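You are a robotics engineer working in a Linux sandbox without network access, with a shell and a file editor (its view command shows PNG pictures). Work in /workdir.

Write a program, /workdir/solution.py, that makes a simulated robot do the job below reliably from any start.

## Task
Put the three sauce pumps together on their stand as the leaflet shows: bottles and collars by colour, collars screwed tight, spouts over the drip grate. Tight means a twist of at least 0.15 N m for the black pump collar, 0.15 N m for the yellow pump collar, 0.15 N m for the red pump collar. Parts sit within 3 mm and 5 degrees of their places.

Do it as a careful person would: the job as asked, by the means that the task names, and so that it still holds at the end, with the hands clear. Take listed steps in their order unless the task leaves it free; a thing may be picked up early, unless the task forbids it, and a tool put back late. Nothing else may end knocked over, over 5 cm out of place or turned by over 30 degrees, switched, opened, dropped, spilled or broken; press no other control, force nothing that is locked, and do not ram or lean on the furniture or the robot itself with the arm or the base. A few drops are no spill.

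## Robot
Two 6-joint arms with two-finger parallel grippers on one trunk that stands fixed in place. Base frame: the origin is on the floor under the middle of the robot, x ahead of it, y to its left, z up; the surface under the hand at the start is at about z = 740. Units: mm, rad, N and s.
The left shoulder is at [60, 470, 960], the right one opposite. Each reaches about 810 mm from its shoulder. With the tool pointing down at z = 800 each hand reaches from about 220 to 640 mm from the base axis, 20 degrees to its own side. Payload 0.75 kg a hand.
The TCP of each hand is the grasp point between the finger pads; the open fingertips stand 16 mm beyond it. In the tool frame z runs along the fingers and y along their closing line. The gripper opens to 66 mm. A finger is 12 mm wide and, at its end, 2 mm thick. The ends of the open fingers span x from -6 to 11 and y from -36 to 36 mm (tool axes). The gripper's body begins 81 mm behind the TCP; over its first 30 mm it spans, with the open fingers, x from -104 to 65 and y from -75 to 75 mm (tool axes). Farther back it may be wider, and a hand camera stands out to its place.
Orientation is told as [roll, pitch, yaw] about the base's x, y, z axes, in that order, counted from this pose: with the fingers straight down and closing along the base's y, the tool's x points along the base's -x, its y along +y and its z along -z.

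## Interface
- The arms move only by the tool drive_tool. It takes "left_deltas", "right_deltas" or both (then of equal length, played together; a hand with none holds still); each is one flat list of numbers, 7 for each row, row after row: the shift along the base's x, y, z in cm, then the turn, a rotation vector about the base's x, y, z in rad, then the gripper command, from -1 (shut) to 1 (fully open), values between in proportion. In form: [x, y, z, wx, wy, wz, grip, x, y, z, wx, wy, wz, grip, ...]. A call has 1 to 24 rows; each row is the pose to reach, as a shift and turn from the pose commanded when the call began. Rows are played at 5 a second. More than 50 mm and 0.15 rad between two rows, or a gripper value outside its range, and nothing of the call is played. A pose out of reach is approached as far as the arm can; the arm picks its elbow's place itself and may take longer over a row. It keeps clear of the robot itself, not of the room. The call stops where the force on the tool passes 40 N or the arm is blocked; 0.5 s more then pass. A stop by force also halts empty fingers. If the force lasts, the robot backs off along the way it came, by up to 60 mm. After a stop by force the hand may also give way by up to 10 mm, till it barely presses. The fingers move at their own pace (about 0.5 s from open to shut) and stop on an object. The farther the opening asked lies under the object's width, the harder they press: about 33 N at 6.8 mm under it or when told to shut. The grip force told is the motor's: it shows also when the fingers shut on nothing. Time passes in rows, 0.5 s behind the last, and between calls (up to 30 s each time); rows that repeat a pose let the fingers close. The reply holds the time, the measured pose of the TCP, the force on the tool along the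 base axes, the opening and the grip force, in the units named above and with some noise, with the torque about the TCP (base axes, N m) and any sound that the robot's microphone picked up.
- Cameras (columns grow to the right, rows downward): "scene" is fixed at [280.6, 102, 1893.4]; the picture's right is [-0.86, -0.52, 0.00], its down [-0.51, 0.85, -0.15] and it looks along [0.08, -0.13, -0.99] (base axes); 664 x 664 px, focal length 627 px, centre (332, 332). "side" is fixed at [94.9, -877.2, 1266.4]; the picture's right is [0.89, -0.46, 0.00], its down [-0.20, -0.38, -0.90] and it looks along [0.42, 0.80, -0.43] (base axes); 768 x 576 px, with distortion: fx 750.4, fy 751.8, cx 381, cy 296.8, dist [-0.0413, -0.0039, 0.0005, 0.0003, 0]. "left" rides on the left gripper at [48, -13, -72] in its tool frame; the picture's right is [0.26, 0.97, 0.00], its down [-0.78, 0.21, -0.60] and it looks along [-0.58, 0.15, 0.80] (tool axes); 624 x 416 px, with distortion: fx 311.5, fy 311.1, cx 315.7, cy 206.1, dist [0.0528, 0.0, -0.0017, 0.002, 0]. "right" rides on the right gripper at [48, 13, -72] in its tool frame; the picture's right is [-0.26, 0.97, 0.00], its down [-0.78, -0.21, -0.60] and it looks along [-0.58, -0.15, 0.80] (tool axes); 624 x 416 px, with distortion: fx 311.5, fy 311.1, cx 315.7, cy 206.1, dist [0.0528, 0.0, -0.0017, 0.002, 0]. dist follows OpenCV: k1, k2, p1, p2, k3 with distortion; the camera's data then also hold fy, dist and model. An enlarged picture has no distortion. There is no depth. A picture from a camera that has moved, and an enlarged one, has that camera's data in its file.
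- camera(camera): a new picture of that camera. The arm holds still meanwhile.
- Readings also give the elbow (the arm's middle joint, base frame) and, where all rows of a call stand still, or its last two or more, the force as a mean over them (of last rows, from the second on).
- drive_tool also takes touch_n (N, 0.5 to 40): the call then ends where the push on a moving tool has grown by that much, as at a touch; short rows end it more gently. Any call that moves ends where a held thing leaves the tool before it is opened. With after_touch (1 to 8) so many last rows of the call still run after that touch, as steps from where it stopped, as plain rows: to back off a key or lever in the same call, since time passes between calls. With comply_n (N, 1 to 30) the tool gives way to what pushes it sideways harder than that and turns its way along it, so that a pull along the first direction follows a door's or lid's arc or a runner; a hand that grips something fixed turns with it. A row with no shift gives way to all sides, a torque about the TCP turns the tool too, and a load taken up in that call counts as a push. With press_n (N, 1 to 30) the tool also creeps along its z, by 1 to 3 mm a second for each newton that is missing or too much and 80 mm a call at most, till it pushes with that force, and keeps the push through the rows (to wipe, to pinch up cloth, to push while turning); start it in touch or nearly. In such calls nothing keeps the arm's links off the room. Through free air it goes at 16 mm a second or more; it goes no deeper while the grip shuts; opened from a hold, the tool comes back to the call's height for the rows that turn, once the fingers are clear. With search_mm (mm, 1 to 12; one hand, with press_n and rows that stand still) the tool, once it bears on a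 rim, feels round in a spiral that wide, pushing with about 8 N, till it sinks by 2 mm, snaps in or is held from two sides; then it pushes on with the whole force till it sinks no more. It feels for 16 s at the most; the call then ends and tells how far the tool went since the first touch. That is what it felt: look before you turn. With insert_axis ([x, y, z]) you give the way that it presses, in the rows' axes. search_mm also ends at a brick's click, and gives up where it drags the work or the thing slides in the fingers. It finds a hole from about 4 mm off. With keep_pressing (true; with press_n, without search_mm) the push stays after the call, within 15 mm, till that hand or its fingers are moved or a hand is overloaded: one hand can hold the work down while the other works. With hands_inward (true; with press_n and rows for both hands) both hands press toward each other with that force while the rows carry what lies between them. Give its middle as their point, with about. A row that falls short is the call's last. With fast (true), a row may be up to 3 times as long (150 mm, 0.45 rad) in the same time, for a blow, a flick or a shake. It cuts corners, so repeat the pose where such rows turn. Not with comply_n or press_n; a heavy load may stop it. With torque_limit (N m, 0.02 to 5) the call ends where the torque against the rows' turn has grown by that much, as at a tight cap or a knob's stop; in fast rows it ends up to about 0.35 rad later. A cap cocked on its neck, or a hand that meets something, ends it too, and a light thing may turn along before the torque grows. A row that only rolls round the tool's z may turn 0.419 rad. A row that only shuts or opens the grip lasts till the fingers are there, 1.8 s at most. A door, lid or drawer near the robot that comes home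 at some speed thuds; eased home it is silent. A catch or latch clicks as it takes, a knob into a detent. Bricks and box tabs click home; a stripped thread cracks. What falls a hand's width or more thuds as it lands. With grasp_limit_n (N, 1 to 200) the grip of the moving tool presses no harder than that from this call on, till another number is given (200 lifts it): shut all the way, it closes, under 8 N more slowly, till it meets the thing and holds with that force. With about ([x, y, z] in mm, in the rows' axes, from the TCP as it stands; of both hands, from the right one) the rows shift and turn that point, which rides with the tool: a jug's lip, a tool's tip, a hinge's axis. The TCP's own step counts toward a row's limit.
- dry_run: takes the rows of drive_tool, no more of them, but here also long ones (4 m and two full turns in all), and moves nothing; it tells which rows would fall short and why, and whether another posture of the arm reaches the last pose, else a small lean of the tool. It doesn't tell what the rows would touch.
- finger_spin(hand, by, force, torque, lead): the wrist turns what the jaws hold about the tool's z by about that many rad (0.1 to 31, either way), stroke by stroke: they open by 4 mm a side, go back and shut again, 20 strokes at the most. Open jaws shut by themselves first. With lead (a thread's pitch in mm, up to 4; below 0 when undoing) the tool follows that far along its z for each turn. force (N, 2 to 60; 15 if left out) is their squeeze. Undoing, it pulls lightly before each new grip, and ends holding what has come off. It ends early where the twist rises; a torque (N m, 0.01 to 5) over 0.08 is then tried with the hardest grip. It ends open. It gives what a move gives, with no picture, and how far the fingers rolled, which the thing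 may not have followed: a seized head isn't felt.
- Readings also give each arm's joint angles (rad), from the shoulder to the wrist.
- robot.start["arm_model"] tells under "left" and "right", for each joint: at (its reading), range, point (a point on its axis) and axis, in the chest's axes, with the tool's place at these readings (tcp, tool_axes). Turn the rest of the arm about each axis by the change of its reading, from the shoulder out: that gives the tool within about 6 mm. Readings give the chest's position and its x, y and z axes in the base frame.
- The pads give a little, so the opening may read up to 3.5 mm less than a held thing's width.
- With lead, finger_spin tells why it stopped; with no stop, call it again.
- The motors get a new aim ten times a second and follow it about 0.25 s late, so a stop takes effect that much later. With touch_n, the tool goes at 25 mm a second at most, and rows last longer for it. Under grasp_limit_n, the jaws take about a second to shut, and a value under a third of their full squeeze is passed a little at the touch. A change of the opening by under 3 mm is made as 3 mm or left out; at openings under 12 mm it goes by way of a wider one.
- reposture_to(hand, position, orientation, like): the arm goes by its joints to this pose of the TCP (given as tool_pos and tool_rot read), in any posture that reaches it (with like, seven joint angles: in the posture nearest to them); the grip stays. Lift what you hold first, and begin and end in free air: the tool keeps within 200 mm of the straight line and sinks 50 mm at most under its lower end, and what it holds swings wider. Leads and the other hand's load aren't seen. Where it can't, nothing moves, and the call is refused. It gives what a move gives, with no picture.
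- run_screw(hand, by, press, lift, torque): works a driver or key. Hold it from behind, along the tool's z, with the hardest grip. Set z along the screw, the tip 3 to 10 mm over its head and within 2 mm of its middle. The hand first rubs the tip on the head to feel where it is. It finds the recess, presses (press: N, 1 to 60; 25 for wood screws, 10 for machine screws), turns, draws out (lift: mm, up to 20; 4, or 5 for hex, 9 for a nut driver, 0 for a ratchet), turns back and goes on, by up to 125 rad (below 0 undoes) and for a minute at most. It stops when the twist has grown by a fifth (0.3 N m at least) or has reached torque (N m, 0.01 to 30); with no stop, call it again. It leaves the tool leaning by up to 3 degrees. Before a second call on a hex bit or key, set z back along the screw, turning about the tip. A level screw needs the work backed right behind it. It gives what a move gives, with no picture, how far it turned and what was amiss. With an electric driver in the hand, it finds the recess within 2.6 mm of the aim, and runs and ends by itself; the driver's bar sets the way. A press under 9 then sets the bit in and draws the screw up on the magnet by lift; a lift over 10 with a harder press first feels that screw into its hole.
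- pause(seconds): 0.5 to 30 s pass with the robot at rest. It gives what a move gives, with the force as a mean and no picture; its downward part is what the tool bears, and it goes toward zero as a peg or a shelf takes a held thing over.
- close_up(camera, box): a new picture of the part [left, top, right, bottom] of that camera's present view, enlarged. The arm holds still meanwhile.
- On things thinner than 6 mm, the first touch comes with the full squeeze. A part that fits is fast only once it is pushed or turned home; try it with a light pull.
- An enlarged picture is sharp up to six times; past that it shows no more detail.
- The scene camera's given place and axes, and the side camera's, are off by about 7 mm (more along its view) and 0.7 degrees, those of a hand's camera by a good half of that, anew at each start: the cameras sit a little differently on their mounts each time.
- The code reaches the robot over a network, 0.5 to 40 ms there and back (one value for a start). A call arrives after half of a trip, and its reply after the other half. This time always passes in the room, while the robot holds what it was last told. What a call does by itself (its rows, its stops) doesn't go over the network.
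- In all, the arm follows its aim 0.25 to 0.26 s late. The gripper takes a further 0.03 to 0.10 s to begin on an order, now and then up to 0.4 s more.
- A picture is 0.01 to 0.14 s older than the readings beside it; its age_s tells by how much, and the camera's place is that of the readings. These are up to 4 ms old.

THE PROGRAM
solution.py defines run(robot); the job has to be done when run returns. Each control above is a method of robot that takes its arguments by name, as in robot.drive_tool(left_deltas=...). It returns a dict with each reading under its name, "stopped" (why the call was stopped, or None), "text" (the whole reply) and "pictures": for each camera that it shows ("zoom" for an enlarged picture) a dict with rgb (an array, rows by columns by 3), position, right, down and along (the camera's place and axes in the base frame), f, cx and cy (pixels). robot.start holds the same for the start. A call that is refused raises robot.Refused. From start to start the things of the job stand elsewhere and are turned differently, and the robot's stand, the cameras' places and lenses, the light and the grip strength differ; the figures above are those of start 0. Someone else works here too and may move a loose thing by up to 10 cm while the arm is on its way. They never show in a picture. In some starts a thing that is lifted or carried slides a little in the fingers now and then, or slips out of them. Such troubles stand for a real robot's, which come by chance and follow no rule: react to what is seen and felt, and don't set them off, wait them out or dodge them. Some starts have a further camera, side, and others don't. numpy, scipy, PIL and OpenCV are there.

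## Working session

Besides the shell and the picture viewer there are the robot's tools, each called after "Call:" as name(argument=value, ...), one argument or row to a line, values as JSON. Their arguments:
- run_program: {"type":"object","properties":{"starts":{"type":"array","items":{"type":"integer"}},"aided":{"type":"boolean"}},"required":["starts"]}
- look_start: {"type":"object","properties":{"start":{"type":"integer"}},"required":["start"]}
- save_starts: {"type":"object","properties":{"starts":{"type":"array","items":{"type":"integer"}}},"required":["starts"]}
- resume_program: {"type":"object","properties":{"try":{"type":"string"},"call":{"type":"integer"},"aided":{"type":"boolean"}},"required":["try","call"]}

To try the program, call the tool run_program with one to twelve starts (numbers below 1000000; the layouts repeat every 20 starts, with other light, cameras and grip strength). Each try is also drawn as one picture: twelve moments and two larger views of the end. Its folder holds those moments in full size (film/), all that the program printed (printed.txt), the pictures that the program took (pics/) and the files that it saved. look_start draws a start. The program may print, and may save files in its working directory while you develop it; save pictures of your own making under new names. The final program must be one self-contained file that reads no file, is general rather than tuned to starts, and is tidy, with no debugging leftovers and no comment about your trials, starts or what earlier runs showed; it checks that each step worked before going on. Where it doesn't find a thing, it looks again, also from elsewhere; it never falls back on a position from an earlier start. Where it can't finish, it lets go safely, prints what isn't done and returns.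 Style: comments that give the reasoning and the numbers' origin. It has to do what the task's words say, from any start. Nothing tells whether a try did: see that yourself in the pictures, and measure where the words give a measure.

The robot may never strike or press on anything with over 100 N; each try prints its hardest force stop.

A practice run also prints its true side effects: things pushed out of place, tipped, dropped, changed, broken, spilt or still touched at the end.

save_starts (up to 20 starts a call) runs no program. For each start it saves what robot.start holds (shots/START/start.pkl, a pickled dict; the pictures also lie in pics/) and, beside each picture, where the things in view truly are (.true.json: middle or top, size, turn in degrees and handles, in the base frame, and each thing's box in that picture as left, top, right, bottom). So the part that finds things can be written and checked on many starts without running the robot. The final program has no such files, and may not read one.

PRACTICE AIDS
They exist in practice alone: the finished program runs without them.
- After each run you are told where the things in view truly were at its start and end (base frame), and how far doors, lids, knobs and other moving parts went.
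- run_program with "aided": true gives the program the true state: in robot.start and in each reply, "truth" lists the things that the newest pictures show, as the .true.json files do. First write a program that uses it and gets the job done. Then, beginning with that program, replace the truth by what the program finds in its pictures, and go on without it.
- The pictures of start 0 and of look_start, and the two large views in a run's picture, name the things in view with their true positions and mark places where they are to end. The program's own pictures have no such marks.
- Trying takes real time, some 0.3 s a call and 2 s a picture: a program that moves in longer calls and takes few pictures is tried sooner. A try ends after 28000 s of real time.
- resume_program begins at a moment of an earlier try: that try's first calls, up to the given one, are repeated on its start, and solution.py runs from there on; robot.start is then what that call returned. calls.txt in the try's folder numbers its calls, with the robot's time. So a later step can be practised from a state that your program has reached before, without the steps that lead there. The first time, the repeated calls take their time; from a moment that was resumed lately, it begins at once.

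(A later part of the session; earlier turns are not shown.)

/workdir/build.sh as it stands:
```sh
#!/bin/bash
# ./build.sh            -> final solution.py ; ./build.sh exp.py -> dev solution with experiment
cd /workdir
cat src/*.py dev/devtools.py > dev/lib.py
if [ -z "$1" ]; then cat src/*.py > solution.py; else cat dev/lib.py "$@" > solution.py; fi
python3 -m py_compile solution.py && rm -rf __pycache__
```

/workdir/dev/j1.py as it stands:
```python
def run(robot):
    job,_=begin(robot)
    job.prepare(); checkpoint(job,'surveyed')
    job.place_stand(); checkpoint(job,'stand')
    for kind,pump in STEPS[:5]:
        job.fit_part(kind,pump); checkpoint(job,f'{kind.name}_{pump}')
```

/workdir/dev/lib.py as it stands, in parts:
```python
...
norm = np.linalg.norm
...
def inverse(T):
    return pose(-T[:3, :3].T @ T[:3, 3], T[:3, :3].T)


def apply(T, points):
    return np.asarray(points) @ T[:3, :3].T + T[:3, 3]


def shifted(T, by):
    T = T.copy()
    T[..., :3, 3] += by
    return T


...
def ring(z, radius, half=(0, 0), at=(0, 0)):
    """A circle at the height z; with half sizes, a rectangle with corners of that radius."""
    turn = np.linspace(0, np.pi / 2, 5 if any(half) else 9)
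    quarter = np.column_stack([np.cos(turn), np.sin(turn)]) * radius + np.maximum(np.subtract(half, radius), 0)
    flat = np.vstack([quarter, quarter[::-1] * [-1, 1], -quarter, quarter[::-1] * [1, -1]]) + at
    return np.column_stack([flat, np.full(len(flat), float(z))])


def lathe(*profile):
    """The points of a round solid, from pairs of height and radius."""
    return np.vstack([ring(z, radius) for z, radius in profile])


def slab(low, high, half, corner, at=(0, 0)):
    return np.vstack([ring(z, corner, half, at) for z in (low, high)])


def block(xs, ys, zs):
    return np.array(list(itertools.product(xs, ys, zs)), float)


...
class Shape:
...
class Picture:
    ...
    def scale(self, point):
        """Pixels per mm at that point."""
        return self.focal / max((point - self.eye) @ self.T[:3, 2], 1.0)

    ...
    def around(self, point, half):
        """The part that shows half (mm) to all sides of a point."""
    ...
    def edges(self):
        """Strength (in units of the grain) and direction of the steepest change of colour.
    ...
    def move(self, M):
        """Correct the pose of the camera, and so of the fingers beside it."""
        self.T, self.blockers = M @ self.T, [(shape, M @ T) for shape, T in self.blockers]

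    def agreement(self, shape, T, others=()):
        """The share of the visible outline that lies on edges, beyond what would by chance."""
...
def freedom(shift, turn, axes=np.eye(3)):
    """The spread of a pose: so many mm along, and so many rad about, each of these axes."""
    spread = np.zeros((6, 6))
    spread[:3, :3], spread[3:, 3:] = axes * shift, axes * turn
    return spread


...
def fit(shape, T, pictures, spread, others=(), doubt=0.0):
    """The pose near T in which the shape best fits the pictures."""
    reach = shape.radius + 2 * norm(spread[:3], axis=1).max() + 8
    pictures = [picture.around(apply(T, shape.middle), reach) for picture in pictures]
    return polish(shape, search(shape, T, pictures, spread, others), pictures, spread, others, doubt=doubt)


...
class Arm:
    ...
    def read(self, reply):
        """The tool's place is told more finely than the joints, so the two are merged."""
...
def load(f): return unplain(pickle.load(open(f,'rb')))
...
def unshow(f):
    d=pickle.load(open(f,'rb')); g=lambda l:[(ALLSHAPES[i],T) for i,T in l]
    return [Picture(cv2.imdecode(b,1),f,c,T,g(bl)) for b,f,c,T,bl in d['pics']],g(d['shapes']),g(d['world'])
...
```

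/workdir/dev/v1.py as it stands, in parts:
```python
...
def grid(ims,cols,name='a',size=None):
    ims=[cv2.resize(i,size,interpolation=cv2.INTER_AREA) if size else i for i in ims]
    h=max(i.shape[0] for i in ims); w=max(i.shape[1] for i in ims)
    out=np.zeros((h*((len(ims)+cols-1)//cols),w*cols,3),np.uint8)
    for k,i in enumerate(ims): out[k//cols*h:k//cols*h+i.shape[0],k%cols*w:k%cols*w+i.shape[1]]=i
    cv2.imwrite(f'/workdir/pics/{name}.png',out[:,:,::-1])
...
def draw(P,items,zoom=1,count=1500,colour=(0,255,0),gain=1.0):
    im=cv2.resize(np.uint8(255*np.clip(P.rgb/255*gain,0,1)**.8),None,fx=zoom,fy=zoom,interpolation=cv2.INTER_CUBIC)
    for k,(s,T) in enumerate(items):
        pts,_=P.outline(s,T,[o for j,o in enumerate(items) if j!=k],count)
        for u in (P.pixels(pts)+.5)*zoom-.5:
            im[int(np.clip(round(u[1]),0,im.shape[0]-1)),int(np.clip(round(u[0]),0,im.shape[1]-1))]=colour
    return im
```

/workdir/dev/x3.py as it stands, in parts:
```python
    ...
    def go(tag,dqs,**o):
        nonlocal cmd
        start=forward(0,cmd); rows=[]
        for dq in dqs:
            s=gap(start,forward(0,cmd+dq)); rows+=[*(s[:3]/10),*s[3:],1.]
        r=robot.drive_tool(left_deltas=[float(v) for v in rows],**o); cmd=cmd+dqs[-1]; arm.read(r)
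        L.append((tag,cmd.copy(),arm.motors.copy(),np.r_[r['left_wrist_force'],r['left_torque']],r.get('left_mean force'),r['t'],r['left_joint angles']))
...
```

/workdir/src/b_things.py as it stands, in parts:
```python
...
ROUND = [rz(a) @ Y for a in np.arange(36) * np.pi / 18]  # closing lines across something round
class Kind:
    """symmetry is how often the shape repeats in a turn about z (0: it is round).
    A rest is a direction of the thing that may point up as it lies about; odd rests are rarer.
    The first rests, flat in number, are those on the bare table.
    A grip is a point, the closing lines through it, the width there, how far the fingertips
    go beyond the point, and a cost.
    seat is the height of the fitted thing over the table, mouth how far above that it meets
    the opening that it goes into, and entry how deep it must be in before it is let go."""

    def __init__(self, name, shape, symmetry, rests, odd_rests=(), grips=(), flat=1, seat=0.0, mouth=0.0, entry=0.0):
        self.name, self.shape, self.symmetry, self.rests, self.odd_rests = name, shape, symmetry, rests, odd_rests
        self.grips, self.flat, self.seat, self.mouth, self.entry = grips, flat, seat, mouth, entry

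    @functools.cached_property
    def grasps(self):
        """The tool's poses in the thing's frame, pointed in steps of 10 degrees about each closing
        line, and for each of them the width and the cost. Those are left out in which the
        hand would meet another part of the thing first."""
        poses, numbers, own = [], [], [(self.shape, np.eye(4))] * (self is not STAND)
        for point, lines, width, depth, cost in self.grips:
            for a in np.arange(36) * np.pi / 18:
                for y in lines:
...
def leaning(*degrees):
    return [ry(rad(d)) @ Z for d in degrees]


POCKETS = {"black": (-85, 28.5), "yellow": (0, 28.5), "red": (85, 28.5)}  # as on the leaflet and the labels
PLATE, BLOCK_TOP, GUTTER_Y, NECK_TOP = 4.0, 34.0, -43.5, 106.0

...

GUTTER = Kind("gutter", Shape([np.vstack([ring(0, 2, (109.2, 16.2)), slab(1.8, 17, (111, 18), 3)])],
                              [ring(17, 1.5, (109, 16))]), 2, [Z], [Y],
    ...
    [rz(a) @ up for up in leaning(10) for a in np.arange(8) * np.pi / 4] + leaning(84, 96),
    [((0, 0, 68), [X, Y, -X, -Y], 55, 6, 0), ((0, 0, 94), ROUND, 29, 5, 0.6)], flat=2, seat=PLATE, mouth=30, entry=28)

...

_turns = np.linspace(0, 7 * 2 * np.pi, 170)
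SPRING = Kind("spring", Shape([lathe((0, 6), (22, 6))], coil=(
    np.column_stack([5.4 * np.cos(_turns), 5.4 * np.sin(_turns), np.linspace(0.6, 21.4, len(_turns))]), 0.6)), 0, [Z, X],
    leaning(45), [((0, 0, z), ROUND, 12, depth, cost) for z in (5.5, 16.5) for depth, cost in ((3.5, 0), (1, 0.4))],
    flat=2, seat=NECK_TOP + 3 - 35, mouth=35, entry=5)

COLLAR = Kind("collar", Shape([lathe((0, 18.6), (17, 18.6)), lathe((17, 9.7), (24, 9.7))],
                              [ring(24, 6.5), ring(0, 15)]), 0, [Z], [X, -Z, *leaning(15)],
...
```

View /workdir/start0/pics/000_scene.png

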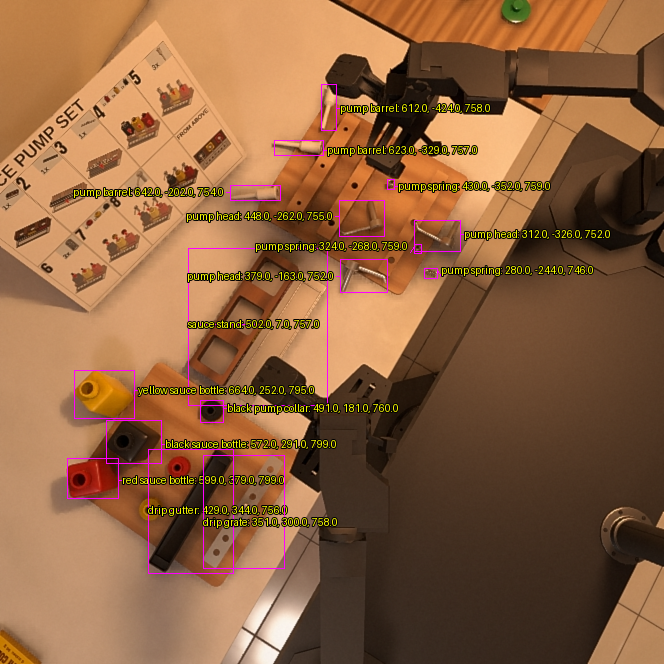

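View /workdir/start0/pics/000_side.png

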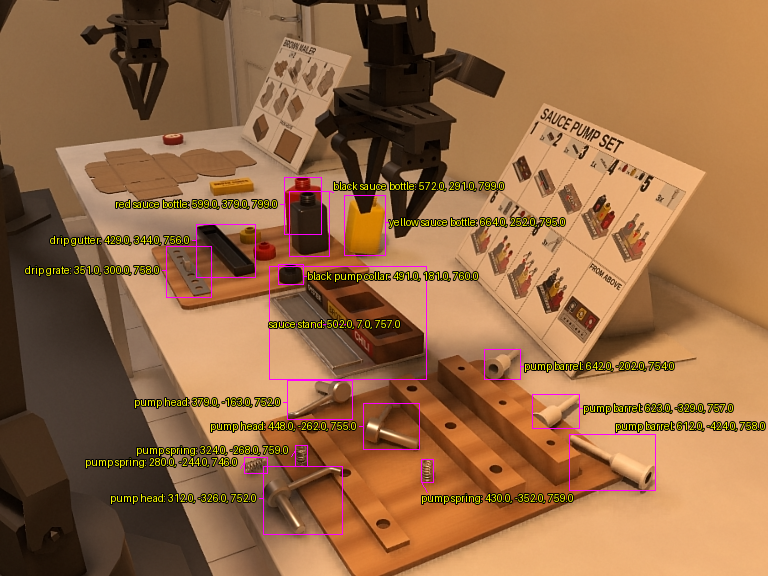

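```bash
cd /workdir; ls runs/ | tr '\n' ' '; ls runs/013_start3/pics | head -30; ls pics | head -50; cat runs/016_start5/log.txt | cut -c1-220 | head -60
```

```text
001_start0 003_start0 004_start8 004_start9 005_start3 006_start0 006_start13 007_start5 008_start5 009_start0 009_start13 009_start6 010_start13 011_start0 012_start0 012_start1 012_start2 012_start3 012_start4 012_start5 012_start6 012_start7 012_start8 012_start9 013_start14 013_start16 013_start3 014_start1 015_start1 016_start0 016_start5 017_start5 018_start5 019_start5 000_left.json
000_left.png
000_right.json
000_right.png
000_scene.json
000_scene.png
000_side.json
000_side.png
004_zoom.json
004_zoom.png
005_zoom.json
005_zoom.png
009_zoom.json
009_zoom.png
010_zoom.json
010_zoom.png
012_zoom.json
012_zoom.png
013_zoom.json
013_zoom.png
016_zoom.json
016_zoom.png
017_zoom.json
017_zoom.png
019_zoom.json
019_zoom.png
020_zoom.json
020_zoom.png
023_zoom.json
023_zoom.png
a.png
b.png
c.png
d0.png
d1.png
d14.png
d16.png
d2.png
d3.png
d4.png
d5.png
d6.png
d7.png
d8.png
d9.png
m0.png
m1.png
m2.png
m3.png
m4.png
[37 t38 c35] survey [('stand', np.float64(0.74)), ('rack', np.float64(0.71)), ('board', np.float64(0.45)), ('gutter', np.float64(0.57)), ('grate', np.float64(0.8)), ('black bottle', np.float64(0.36)), ('yellow bottle', n
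[37 t38 c35] CHECKPOINT surveyed 37
[37 t38 c35] stand to [364.62  26.62 740.03] [-140.    50.     0.     0.    -0.     0.1] 1.7866068747318506 []
[40 t74 c36] examine stand [np.float64(0.86)] [ 0.42  0.46  4.69  0.   -0.    0.  ]
[40 t74 c36]   base [-0.52 -0.49 -2.43]
[40 t74 c36] take stand right cost 0.26 tool [529.86 -66.55 778.16] [ 0.34 -0.   -0.94] grasp [42.5  26.28 35.96] 49
[42 t78 c36] examine stand [np.float64(0.67)] [-0.63  0.96  0.75 -0.   -0.   -0.  ]
[42 t78 c36]   both [-0.69  0.48  0.84 -0.    0.   -0.  ]
[42 t78 c36]   base [ 0.58 -0.74 -4.16]
[47 t83 c36]   miss [ 0.89  1.25  2.89  0.   -0.   -0.  ]
[48 t84 c36]   width 28.8 of 29
[66 t97 c40] survey [('stand', np.float64(0.8)), ('rack', np.float64(0.71)), ('board', np.float64(0.45)), ('gutter', np.float64(0.57)), ('grate', np.float64(0.8)), ('black bottle', np.float64(0.36)), ('yellow bottle', np
[66 t97 c40] stand at [381.89  18.78 740.26] -1.5708383065797986
[66 t97 c40] CHECKPOINT stand 66
[66 t97 c40] plans [('left', np.float64(0.44))]
[68 t105 c41] examine gutter [np.float64(0.48), np.float64(0.49)] [ 0.87 -1.54 -0.41 -0.02  0.01  0.  ]
[68 t105 c41]   base [-1.23  0.24  1.72]
[68 t105 c41] take gutter left cost 0.41 tool [408.15 304.75 774.76] [ 0.1   0.15 -0.98] grasp [ 4.05  0.   23.47] 56
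[71 t111 c41] examine gutter [np.float64(0.51)] [-0.36 -1.45 -1.37  0.03  0.    0.  ]
[71 t111 c41]   both [-0.43 -1.38 -1.57  0.02  0.02  0.  ]
[71 t111 c41]   base [-0.73  2.55  1.66]
[76 t116 c41]   miss [0.65 0.15 0.88 0.   0.   0.  ]
[77 t117 c41]   width 35.8 of 36
[81 t128 c42]   register left stand 0.65 [ 0.55 -1.98 -2.8 ]
[82 t128 c42]   register right stand 0.62 [-1.75 -0.34  0.74]
[82 t128 c42] sight gutter [0.47 0.62] in hand [-1.15  3.07  1.64  0.    0.02  0.  ] to seat [ -3.38  -0.45 -22.01] tilt [0.02 0.02]
[86 t130 c42]   register left stand 0.57 [ 0.2   0.11 -0.37]
[87 t130 c43]   register right stand 0.57 [-0.59  1.91 -1.1 ]
[87 t130 c43] sight gutter [0.44 0.64] in hand [-0.01  1.14 -0.12  0.   -0.   -0.  ] to seat [-0.75 -1.03 -9.95] tilt [-0.01 -0.01]
[91 t133 c43]   register left stand 0.64 [-0.17  0.14  0.14]
[92 t133 c43]   register right stand 0.57 [ 0.13 -0.12  0.09]
[92 t133 c43] sight gutter [0.45 0.58] in hand [ 0.09 -0.33 -0.32  0.    0.   -0.  ] to seat [-0.49  2.24 -7.82] tilt [-0.  0.]
[96 t135 c43]   register left stand 0.62 [-1.3  -0.1   1.93]
[97 t135 c43]   register right stand 0.59 [ 0.4  -2.13  1.89]
[97 t135 c43] sight gutter [0.45 0.63] in hand [ 0.48 -0.44 -1.45 -0.01 -0.   -0.01] to seat [-0.93  1.35 -8.7 ] tilt [-0.    0.01]
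[97 t135 c43] CHECKPOINT above 97
[98 t137 c43] lowered to 0 [-1.53  2.13 -7.86  0.02  0.01  0.01]
[99 t137 c43]   register left stand 0.57 [ 1.09 -0.35 -1.45]
[100 t137 c43]   register right stand 0.62 [-0.44  2.17 -1.95]
[100 t137 c44] sight gutter [0.51 0.59] in hand [-0.26  0.38  1.15  0.01 -0.    0.01] to seat [-3.54  3.01 -7.31] tilt [-0.01  0.01]
[103 t140 c44]   register left stand 0.7 [ 0.41  0.47 -0.39]
[104 t140 c44]   register right stand 0.65 [ 0.15 -0.19  0.22]
[104 t140 c44] check gutter [0.26 0.6 ] [ 1.5  -0.51  2.45  0.   -0.04 -0.  ]
[104 t140 c44] CHECKPOINT gutter_None 104
[104 t140 c44] plans [('left', np.float64(0.07))]
[106 t143 c44] examine grate [np.float64(0.69), np.float64(0.68)] [ 0.61 -0.3   1.02 -0.01  0.01  0.  ]
[106 t143 c44]   base [-0.64  1.13 -2.05]
[106 t143 c44] take grate left cost 0.1 tool [343.26 307.52 773.14] [-0.02 -0.   -1.  ] grasp [ 2.  0. 24.] 28
[108 t146 c44] examine grate [np.float64(0.55)] [-0.55  0.47  1.54  0.02 -0.07  0.  ]
[108 t146 c45]   both [-0.22  0.24  1.3   0.02 -0.07  0.  ]
[108 t146 c45]   base [ 0.24  0.53 -2.03]
[112 t150 c45]   miss [ 0.51  0.6   0.18 -0.   -0.01  0.  ]
[113 t151 c45]   width 9.0 of 8
[116 t155 c46]   register left stand 0.74 [-0.28 -0.19  0.57]
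[116 t155 c46]   register left gutter 0.2 [-0.09  0.   -0.  ]
[116 t155 c46] sight grate [0.6] in hand [-1.38  1.02 -0.88 -0.   -0.01  0.  ] to seat [ -1.48   0.19 -25.  ] tilt [-0.01  0.02]
[120 t159 c46]   register left stand 0.72 [ 0.12  0.2  -0.1 ]
[120 t159 c46]   register left gutter 0.54 [-0.26  0.   -0.03]
[120 t159 c46] sight grate [0.68] in hand [ 0.12  0.1   0.08 -0.   -0.01  0.  ] to seat [ -1.05   1.47 -14.04] tilt [-0.01  0.  ]
[124 t161 c46]   register left stand 0.72 [ 0.25 -0.08 -0.22]
```

```bash
cd /workdir; python3 - <<'E'
import cv2,glob,json
for f in sorted(glob.glob('runs/00[1-9]_start*/pics/*.png'))[:0]: print(f)
import numpy as np
fs=sorted(glob.glob('runs/001_start0/pics/*zoom*.png'))
print(fs)
ims=[cv2.resize(cv2.imread(f),(400,300)) for f in fs[:20]]
while len(ims)%4: ims.append(0*ims[0])
cv2.imwrite('pics/a.png',np.vstack([np.hstack(ims[k:k+4]) for k in range(0,len(ims),4)]))
E
```

```text
['runs/001_start0/pics/001_zoom.png', 'runs/001_start0/pics/002_zoom.png', 'runs/001_start0/pics/003_zoom.png', 'runs/001_start0/pics/004_zoom.png', 'runs/001_start0/pics/005_zoom.png', 'runs/001_start0/pics/006_zoom.png', 'runs/001_start0/pics/007_zoom.png', 'runs/001_start0/pics/008_zoom.png', 'runs/001_start0/pics/009_zoom.png', 'runs/001_start0/pics/010_zoom.png', 'runs/001_start0/pics/011_zoom.png', 'runs/001_start0/pics/012_zoom.png', 'runs/001_start0/pics/013_zoom.png']
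```

View /workdir/pics/a.png

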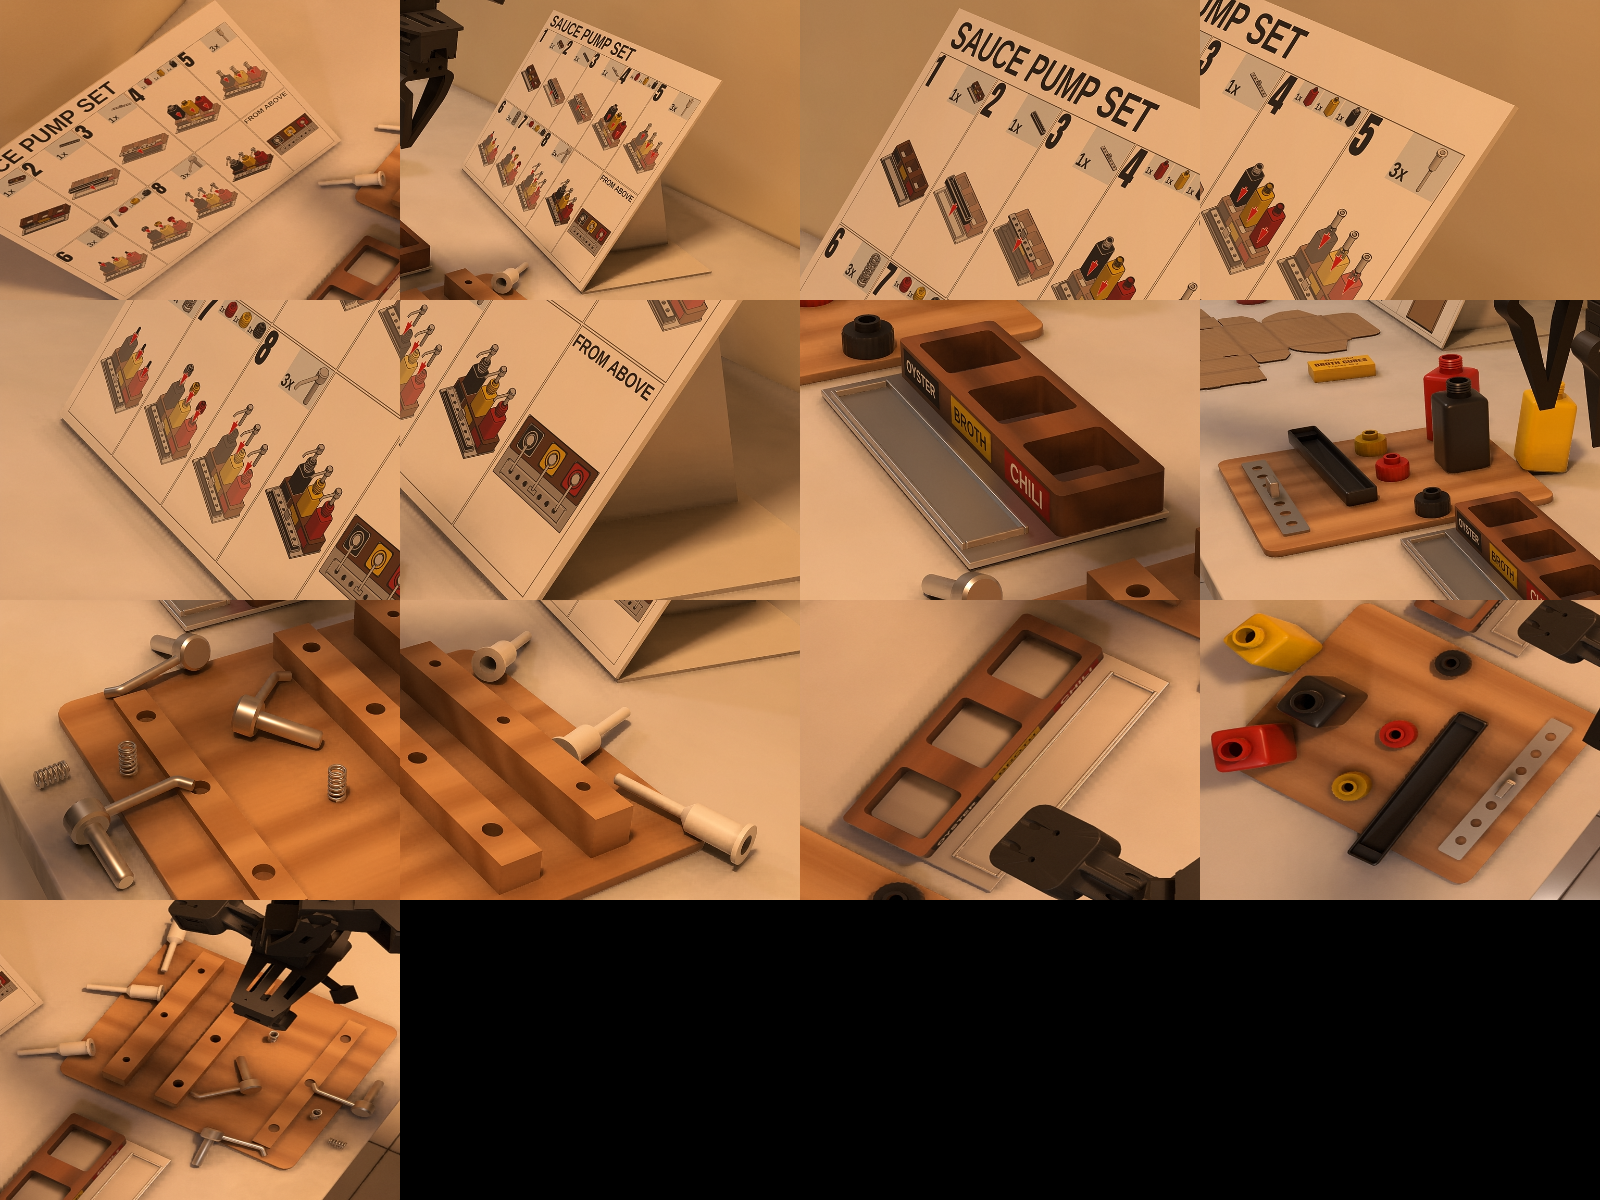

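```bash
cd /workdir; python3 - <<'E'
import re
s=open('src/b_things.py').read()
s=s.replace('''    the opening that it goes into, and entry how deep it must be in before it is let go."""

    def __init__(self, name, shape, symmetry, rests, odd_rests=(), grips=(), flat=1, seat=0.0, mouth=0.0, entry=0.0):
        self.name, self.shape, self.symmetry, self.rests, self.odd_rests = name, shape, symmetry, rests, odd_rests
''','''    the opening that it goes into, and entry how deep it must be in before it is let go.
    The landmark is the part of the shape whose edges are trusted in a close look."""

    def __init__(self, name, shape, symmetry, rests, odd_rests=(), grips=(), flat=1, seat=0.0, mouth=0.0, entry=0.0, landmark=None):
        self.name, self.shape, self.symmetry, self.rests, self.odd_rests = name, shape, symmetry, rests, odd_rests
        self.landmark = landmark or shape
''')
a=s.index('PLATE, BLOCK_TOP'); b=s.index('GUTTER = Kind')
s=s[:a]+'''PLATE, BLOCK_TOP, GUTTER_Y, NECK_TOP = 6.0, 34.0, -43.5, 108.0

# The plate and the gutter's frame are bright metal, whose highlights shift their edges.
_block = slab(PLATE, BLOCK_TOP, (128, 37), 5, (0, 28.5))
_pockets = [ring(BLOCK_TOP, 4.7, (28, 28), at) for at in POCKETS.values()]
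STAND = Kind("stand", Shape([block((-130, 130), (-67, 67), (0, PLATE)), _block], _pockets + [ring(10, 0.1, (113, 20), (0, GUTTER_Y))]),
             1, [Z], grips=[((x, 28.5, 24), [X, -X], 29, 4, 0) for x in (-42.5, 42.5)], landmark=Shape([_block], _pockets))

'''+s[b:]
s=s.replace("flat=2, seat=PLATE, mouth=30, entry=28)","flat=2, seat=PLATE, mouth=28, entry=26)")
a=s.index('_turns = np.linspace'); b=s.index('COLLAR = Kind')
s=s[:a]+'''_turns = np.linspace(0, 7 * 2 * np.pi, 170)
SPRING = Kind("spring", Shape([lathe((0, 6), (22, 6))], coil=(
    np.column_stack([5.4 * np.cos(_turns), 5.4 * np.sin(_turns), np.linspace(0.6, 21.4, len(_turns))]), 0.6)), 0, [Z, X],
    leaning(45), [((0, 0, z), ROUND, 12, depth, cost) for z in (5.5, 16.5) for depth, cost in ((3.5, 0), (1, 0.4))],
    flat=2, seat=NECK_TOP + 3 - 35, mouth=35, entry=5)

'''+s[b:]
open('src/b_things.py','w').write(s)
E
cat dev/m5.py; ls runs/018_start5/show; cat dev/m3.py | head -60
```

```text
from m3 import *
def gutter(a=111,b=18,r=4,H=17,wall=3,ch=1.,ri=1.5):
    return Shape([np.vstack([ring(0,r-ch*.6,(a-ch,b-ch)),slab(ch,H-ch,(a,b),r),ring(H,r-ch*.6,(a-ch,b-ch))])],[ring(H-.5,ri,(a-wall,b-wall))])
def spring(R=5.4,w=.6,turns=7,H=22,hand=1):
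    t=np.linspace(0,1,int(24*7))
    return Shape([lathe((0,6),(22,6))],coil=(np.column_stack([R*np.cos(t*turns*2*np.pi),hand*R*np.sin(t*turns*2*np.pi),w+t*(H-2*w)]),w))
fs=sorted(glob.glob('runs/018_start5/show/*.pkl')); Ts=pickle.load(open('/tmp/m3.pkl','rb'))
ims=[]; pics=[]
for f,T in list(zip(fs,Ts))[:5]:
    P,shapes,world=unshow(f); P=P[1]; P.move(shapes[0][1]@inverse(T)); pics.append(P)
S=[T for s,T in world if s is SPRING.shape]; S=min(S,key=lambda T:norm(T[:2,3]-[340,-131]))
for hand in (1,-1):
  for turns in (6,6.5,7,7.5,8):
    s=spring(turns=turns,hand=hand); sp=freedom(2,0.02); sp[5,5]=1.6
    T=fit(s,S,pics,sp,doubt=.4); print(hand,turns,np.array([P.agreement(s,T) for P in pics]))
    if hand==1 and turns in(6,7): ims+=[cv2.resize(draw(P.around(apply(T,s.middle),15),[(s,T)],3,900),(380,380)) for P in pics]
ims+=[cv2.resize(P.around(apply(T,s.middle),15).rgb,(380,380),interpolation=cv2.INTER_CUBIC) for P in pics]
grid(ims,5)
0200_m.jpg
0200_m.pkl
0201_m.jpg
0201_m.pkl
0202_m.jpg
0202_m.pkl
0203_m.jpg
0203_m.pkl
0204_m.jpg
0204_m.pkl
0205_m.jpg
0205_m.pkl
0206_m.jpg
0206_m.pkl
0207_m.jpg
0207_m.pkl
0208_m.jpg
0208_m.pkl
0209_m.jpg
0209_m.pkl
0210_m.jpg
0210_m.pkl
from v1 import *
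from scipy.spatial import cKDTree
def blockshape(ba=128,bb=37,br=5,H=34,p=85,ph=28,pr=5,t=4,dy=0):
    return Shape([slab(t,H,(ba,bb),br,(0,28.5+dy))],[ring(H,pr,(ph,ph),(x,28.5)) for x in(-p,0,p)])
def refine(f,cases,free,rounds=4,**fixed):
    par={**dict(zip(f.__code__.co_varnames,f.__defaults__)),**fixed}
    for it in range(rounds):
        s=f(**par); var=[f(**{**par,k:par[k]+.1}) for k in free]
        A=np.eye(len(free))*1.; b=np.zeros(len(free))
        for c in cases:
            T,pics,spread=c[:3]; others=c[3] if len(c)>3 else (); T=polish(s,T,pics,spread,others,reaches=(1,.7,.5)); c[0]=T; mid=apply(T,s.middle)
            rows=[];rhs=[]
            for P in pics:
                pts,n=P.outline(s,T,others,1500); u=P.pixels(pts); sc=P.scale(mid); win=np.hypot((1.5 if it<rounds-2 else .6)*sc,1.5)
                if len(pts)<10: continue
                o,cl=P.offsets(u,n,win); w=np.sqrt(cl/(1+(2*o/win)**2)**2*(60/900)/(.1+(.1*sc)**2))
                slope=np.column_stack([((P.pixels(pts+.01*d)-u)*n).sum(1) for d in np.eye(3)])*100
                J=np.hstack([slope,np.cross(pts-mid,slope)])@spread; cols=[]
                for v in var:
                    p2,n2=P.outline(v,T,others,8000); _,j=cKDTree(p2).query(pts); d=((P.pixels(p2[j])-u)*n2[j]).sum(1)*(n2[j]*n).sum(1)/.1
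                    cols.append(np.where((np.abs(d)<1.6*sc)&(np.abs((n2[j]*n).sum(1))>.99),d,0))
                rows.append(np.hstack([J,np.transpose(cols)])*w[:,None]); rhs.append(o*w)
            M=np.vstack(rows); r=np.concatenate(rhs); N=M.T@M; N[:6,:6]+=np.eye(6); g=M.T@r
            K=np.linalg.solve(N[:6,:6],N[:6,6:]); A+=N[6:,6:]-N[6:,:6]@K; b+=g[6:]-K.T@g[:6]
        d=np.linalg.solve(A,b)
        for k,x in zip(free,d): par[k]+=float(np.clip(x,-1.5,1.5))
    print(f.__name__,' '.join(f'{k}={par[k]:.2f}({e:.2f})' for k,e in zip(free,np.sqrt(np.diag(np.linalg.inv(A))))))
    return par
def ortho(P,T,xs,ys,z,sc=8,step=5):
    gx,gy=np.meshgrid(np.arange(*xs,1/sc),np.arange(ys[1],ys[0],-1/sc))
    u=P.pixels(apply(T,np.stack([gx,gy,0*gx+z],-1))).astype(np.float32)
    im=cv2.remap(np.uint8(255*(P.rgb/255)**.7),u,None,cv2.INTER_CUBIC)
    for x in range(int(np.ceil(xs[0]/step))*step,xs[1],step):
        for y in range(int(np.ceil(ys[0]/step))*step,ys[1],step):
            cv2.circle(im,(int((x-xs[0])*sc),int(min((ys[1]-y)*sc,im.shape[0]-1))),2 if x%10==0 and y%10==0 else 1,(0,255,0),-1)
    return im
if __name__=='__main__':
    cases=[]
    for f in sorted(glob.glob('runs/018_start5/show/*.pkl'))[:9]:
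        pics,shapes,_=unshow(f); T=fit(blockshape(),shapes[0][1],pics[:1],freedom(4,.005)); cases.append([T,pics,freedom(4,.005)])
    par=refine(blockshape,cases,['ba','bb','br','ph','pr','t','dy'],rounds=5)
    ims=[]
    for T,pics,_ in cases:
        print(gap(shapes[0][1],T)*[1,1,1,57,57,57],pics[0].agreement(blockshape(**par),T))
    for k,(T,pics,_) in enumerate(cases):
        xs=(85,140) if k<5 else (-140,-85)
        ims.append(ortho(pics[1],T,xs,(-75,0),float(sys.argv[1]),7))
    grid(ims,5)
    pickle.dump([c[0] for c in cases],open('/tmp/m3.pkl','wb'))
```

```bash
cd /workdir; ./build.sh dev/j1.py; cat > dev/m6.py <<'E'
from m3 import *
fs=sorted(glob.glob('runs/018_start5/show/*.pkl')); Ts=pickle.load(open('/tmp/m3.pkl','rb'))
pics=[]
for f,T in list(zip(fs,Ts))[:5]:
    P,shapes,world=unshow(f); P=P[1]; P.move(shapes[0][1]@inverse(T)); pics.append(P)
S=[T for s,T in world if s is SPRING.shape]; S=min(S,key=lambda T:norm(T[:2,3]-[340,-131]))
def can(R=6.,H=22.): return Shape([lathe((0,R),(H,R))])
def can2(R=6.,H=22.): return Shape([lathe((0,R-.6),(.6,R),(H-.6,R),(H,R-.6))],[ring(H-.6,R-1.3),ring(.6,R-1.3)])
ims=[]
for s in (can(),can2(),can2(5.8)):
    sp=freedom(2,0.02); sp[5,5]=0
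    ps=[copy.copy(P) for P in pics]
    T=fit(s,S,ps,sp,doubt=.4); print(T[:3,3],T[:2,2],np.array([P.agreement(s,T) for P in ps]))
    ims+=[cv2.resize(draw(P.around(apply(T,s.middle),15),[(s,T)],3,900),(320,320)) for P in ps]
    for P in ps:
        out=[]
        for d in ([1.5,0,0],[-1.5,0,1],[0,1.5,0],[0,-1.5,-1]):
            U=fit(s,shifted(T,d),[P],freedom(2,0.02)); out.append((apply(U,s.middle)-apply(T,s.middle))@P.T[:3,:2])
        print('   ',np.ravel(out),P.scale(T[:3,3]).round(1))
grid(ims,5)
E
python3 dev/m6.py
```

```text
[ 343.18 -133.12  738.53] [-0.03  0.01] [0.55 0.62 0.47 0.6  0.49]
    [ 1.83 -1.05  1.69 -0.9   1.69 -0.91  1.92 -1.16] 4.3
    [ 0.56 -1.3   0.56 -1.29  0.49 -1.17  0.54 -1.23] 4.5
    [ 0.24 -0.41  0.5  -0.36  0.28 -0.4   0.24 -0.41] 5.0
    [-0.02  0.18  0.09  0.16  0.    0.17  0.    0.17] 4.0
    [-0.37 -1.   -0.36 -0.96 -0.41 -1.05 -0.38 -1.01] 4.7
[ 343.04 -133.01  738.61] [-0.02  0.01] [0.62 0.7  0.55 0.65 0.64]
    [0.22 0.27 0.27 0.23 0.45 0.07 0.42 0.1 ] 4.3
    [ 0.09 -0.4   0.05 -0.43  0.04 -0.34  0.21 -0.59] 4.5
    [ 0.72 -0.31  0.77 -0.29  0.76 -0.3   0.8  -0.38] 5.0
    [0.34 0.19 0.41 0.19 0.31 0.16 0.34 0.2 ] 4.0
    [-0.09 -0.64 -0.11 -0.66 -0.16 -0.73 -0.07 -0.6 ] 4.7
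[ 342.98 -132.9   738.65] [-0.03  0.  ] [0.67 0.68 0.65 0.7  0.72]
    [-0.41  0.67 -0.4   0.66  0.21 -0.02 -0.29  0.56] 4.3
    [-0.31  0.28 -0.62  0.68 -0.3   0.3  -0.24 -0.04] 4.5
    [ 1.34 -0.04  1.31 -0.06  1.27 -0.06  1.24 -0.08] 5.0
    [-0.1  -0.   -0.12  0.   -0.16  0.01 -0.15 -0.01] 4.0
    [ 0.85  0.91 -0.47 -1.1  -0.69 -1.38  0.7   0.74] 4.7
```

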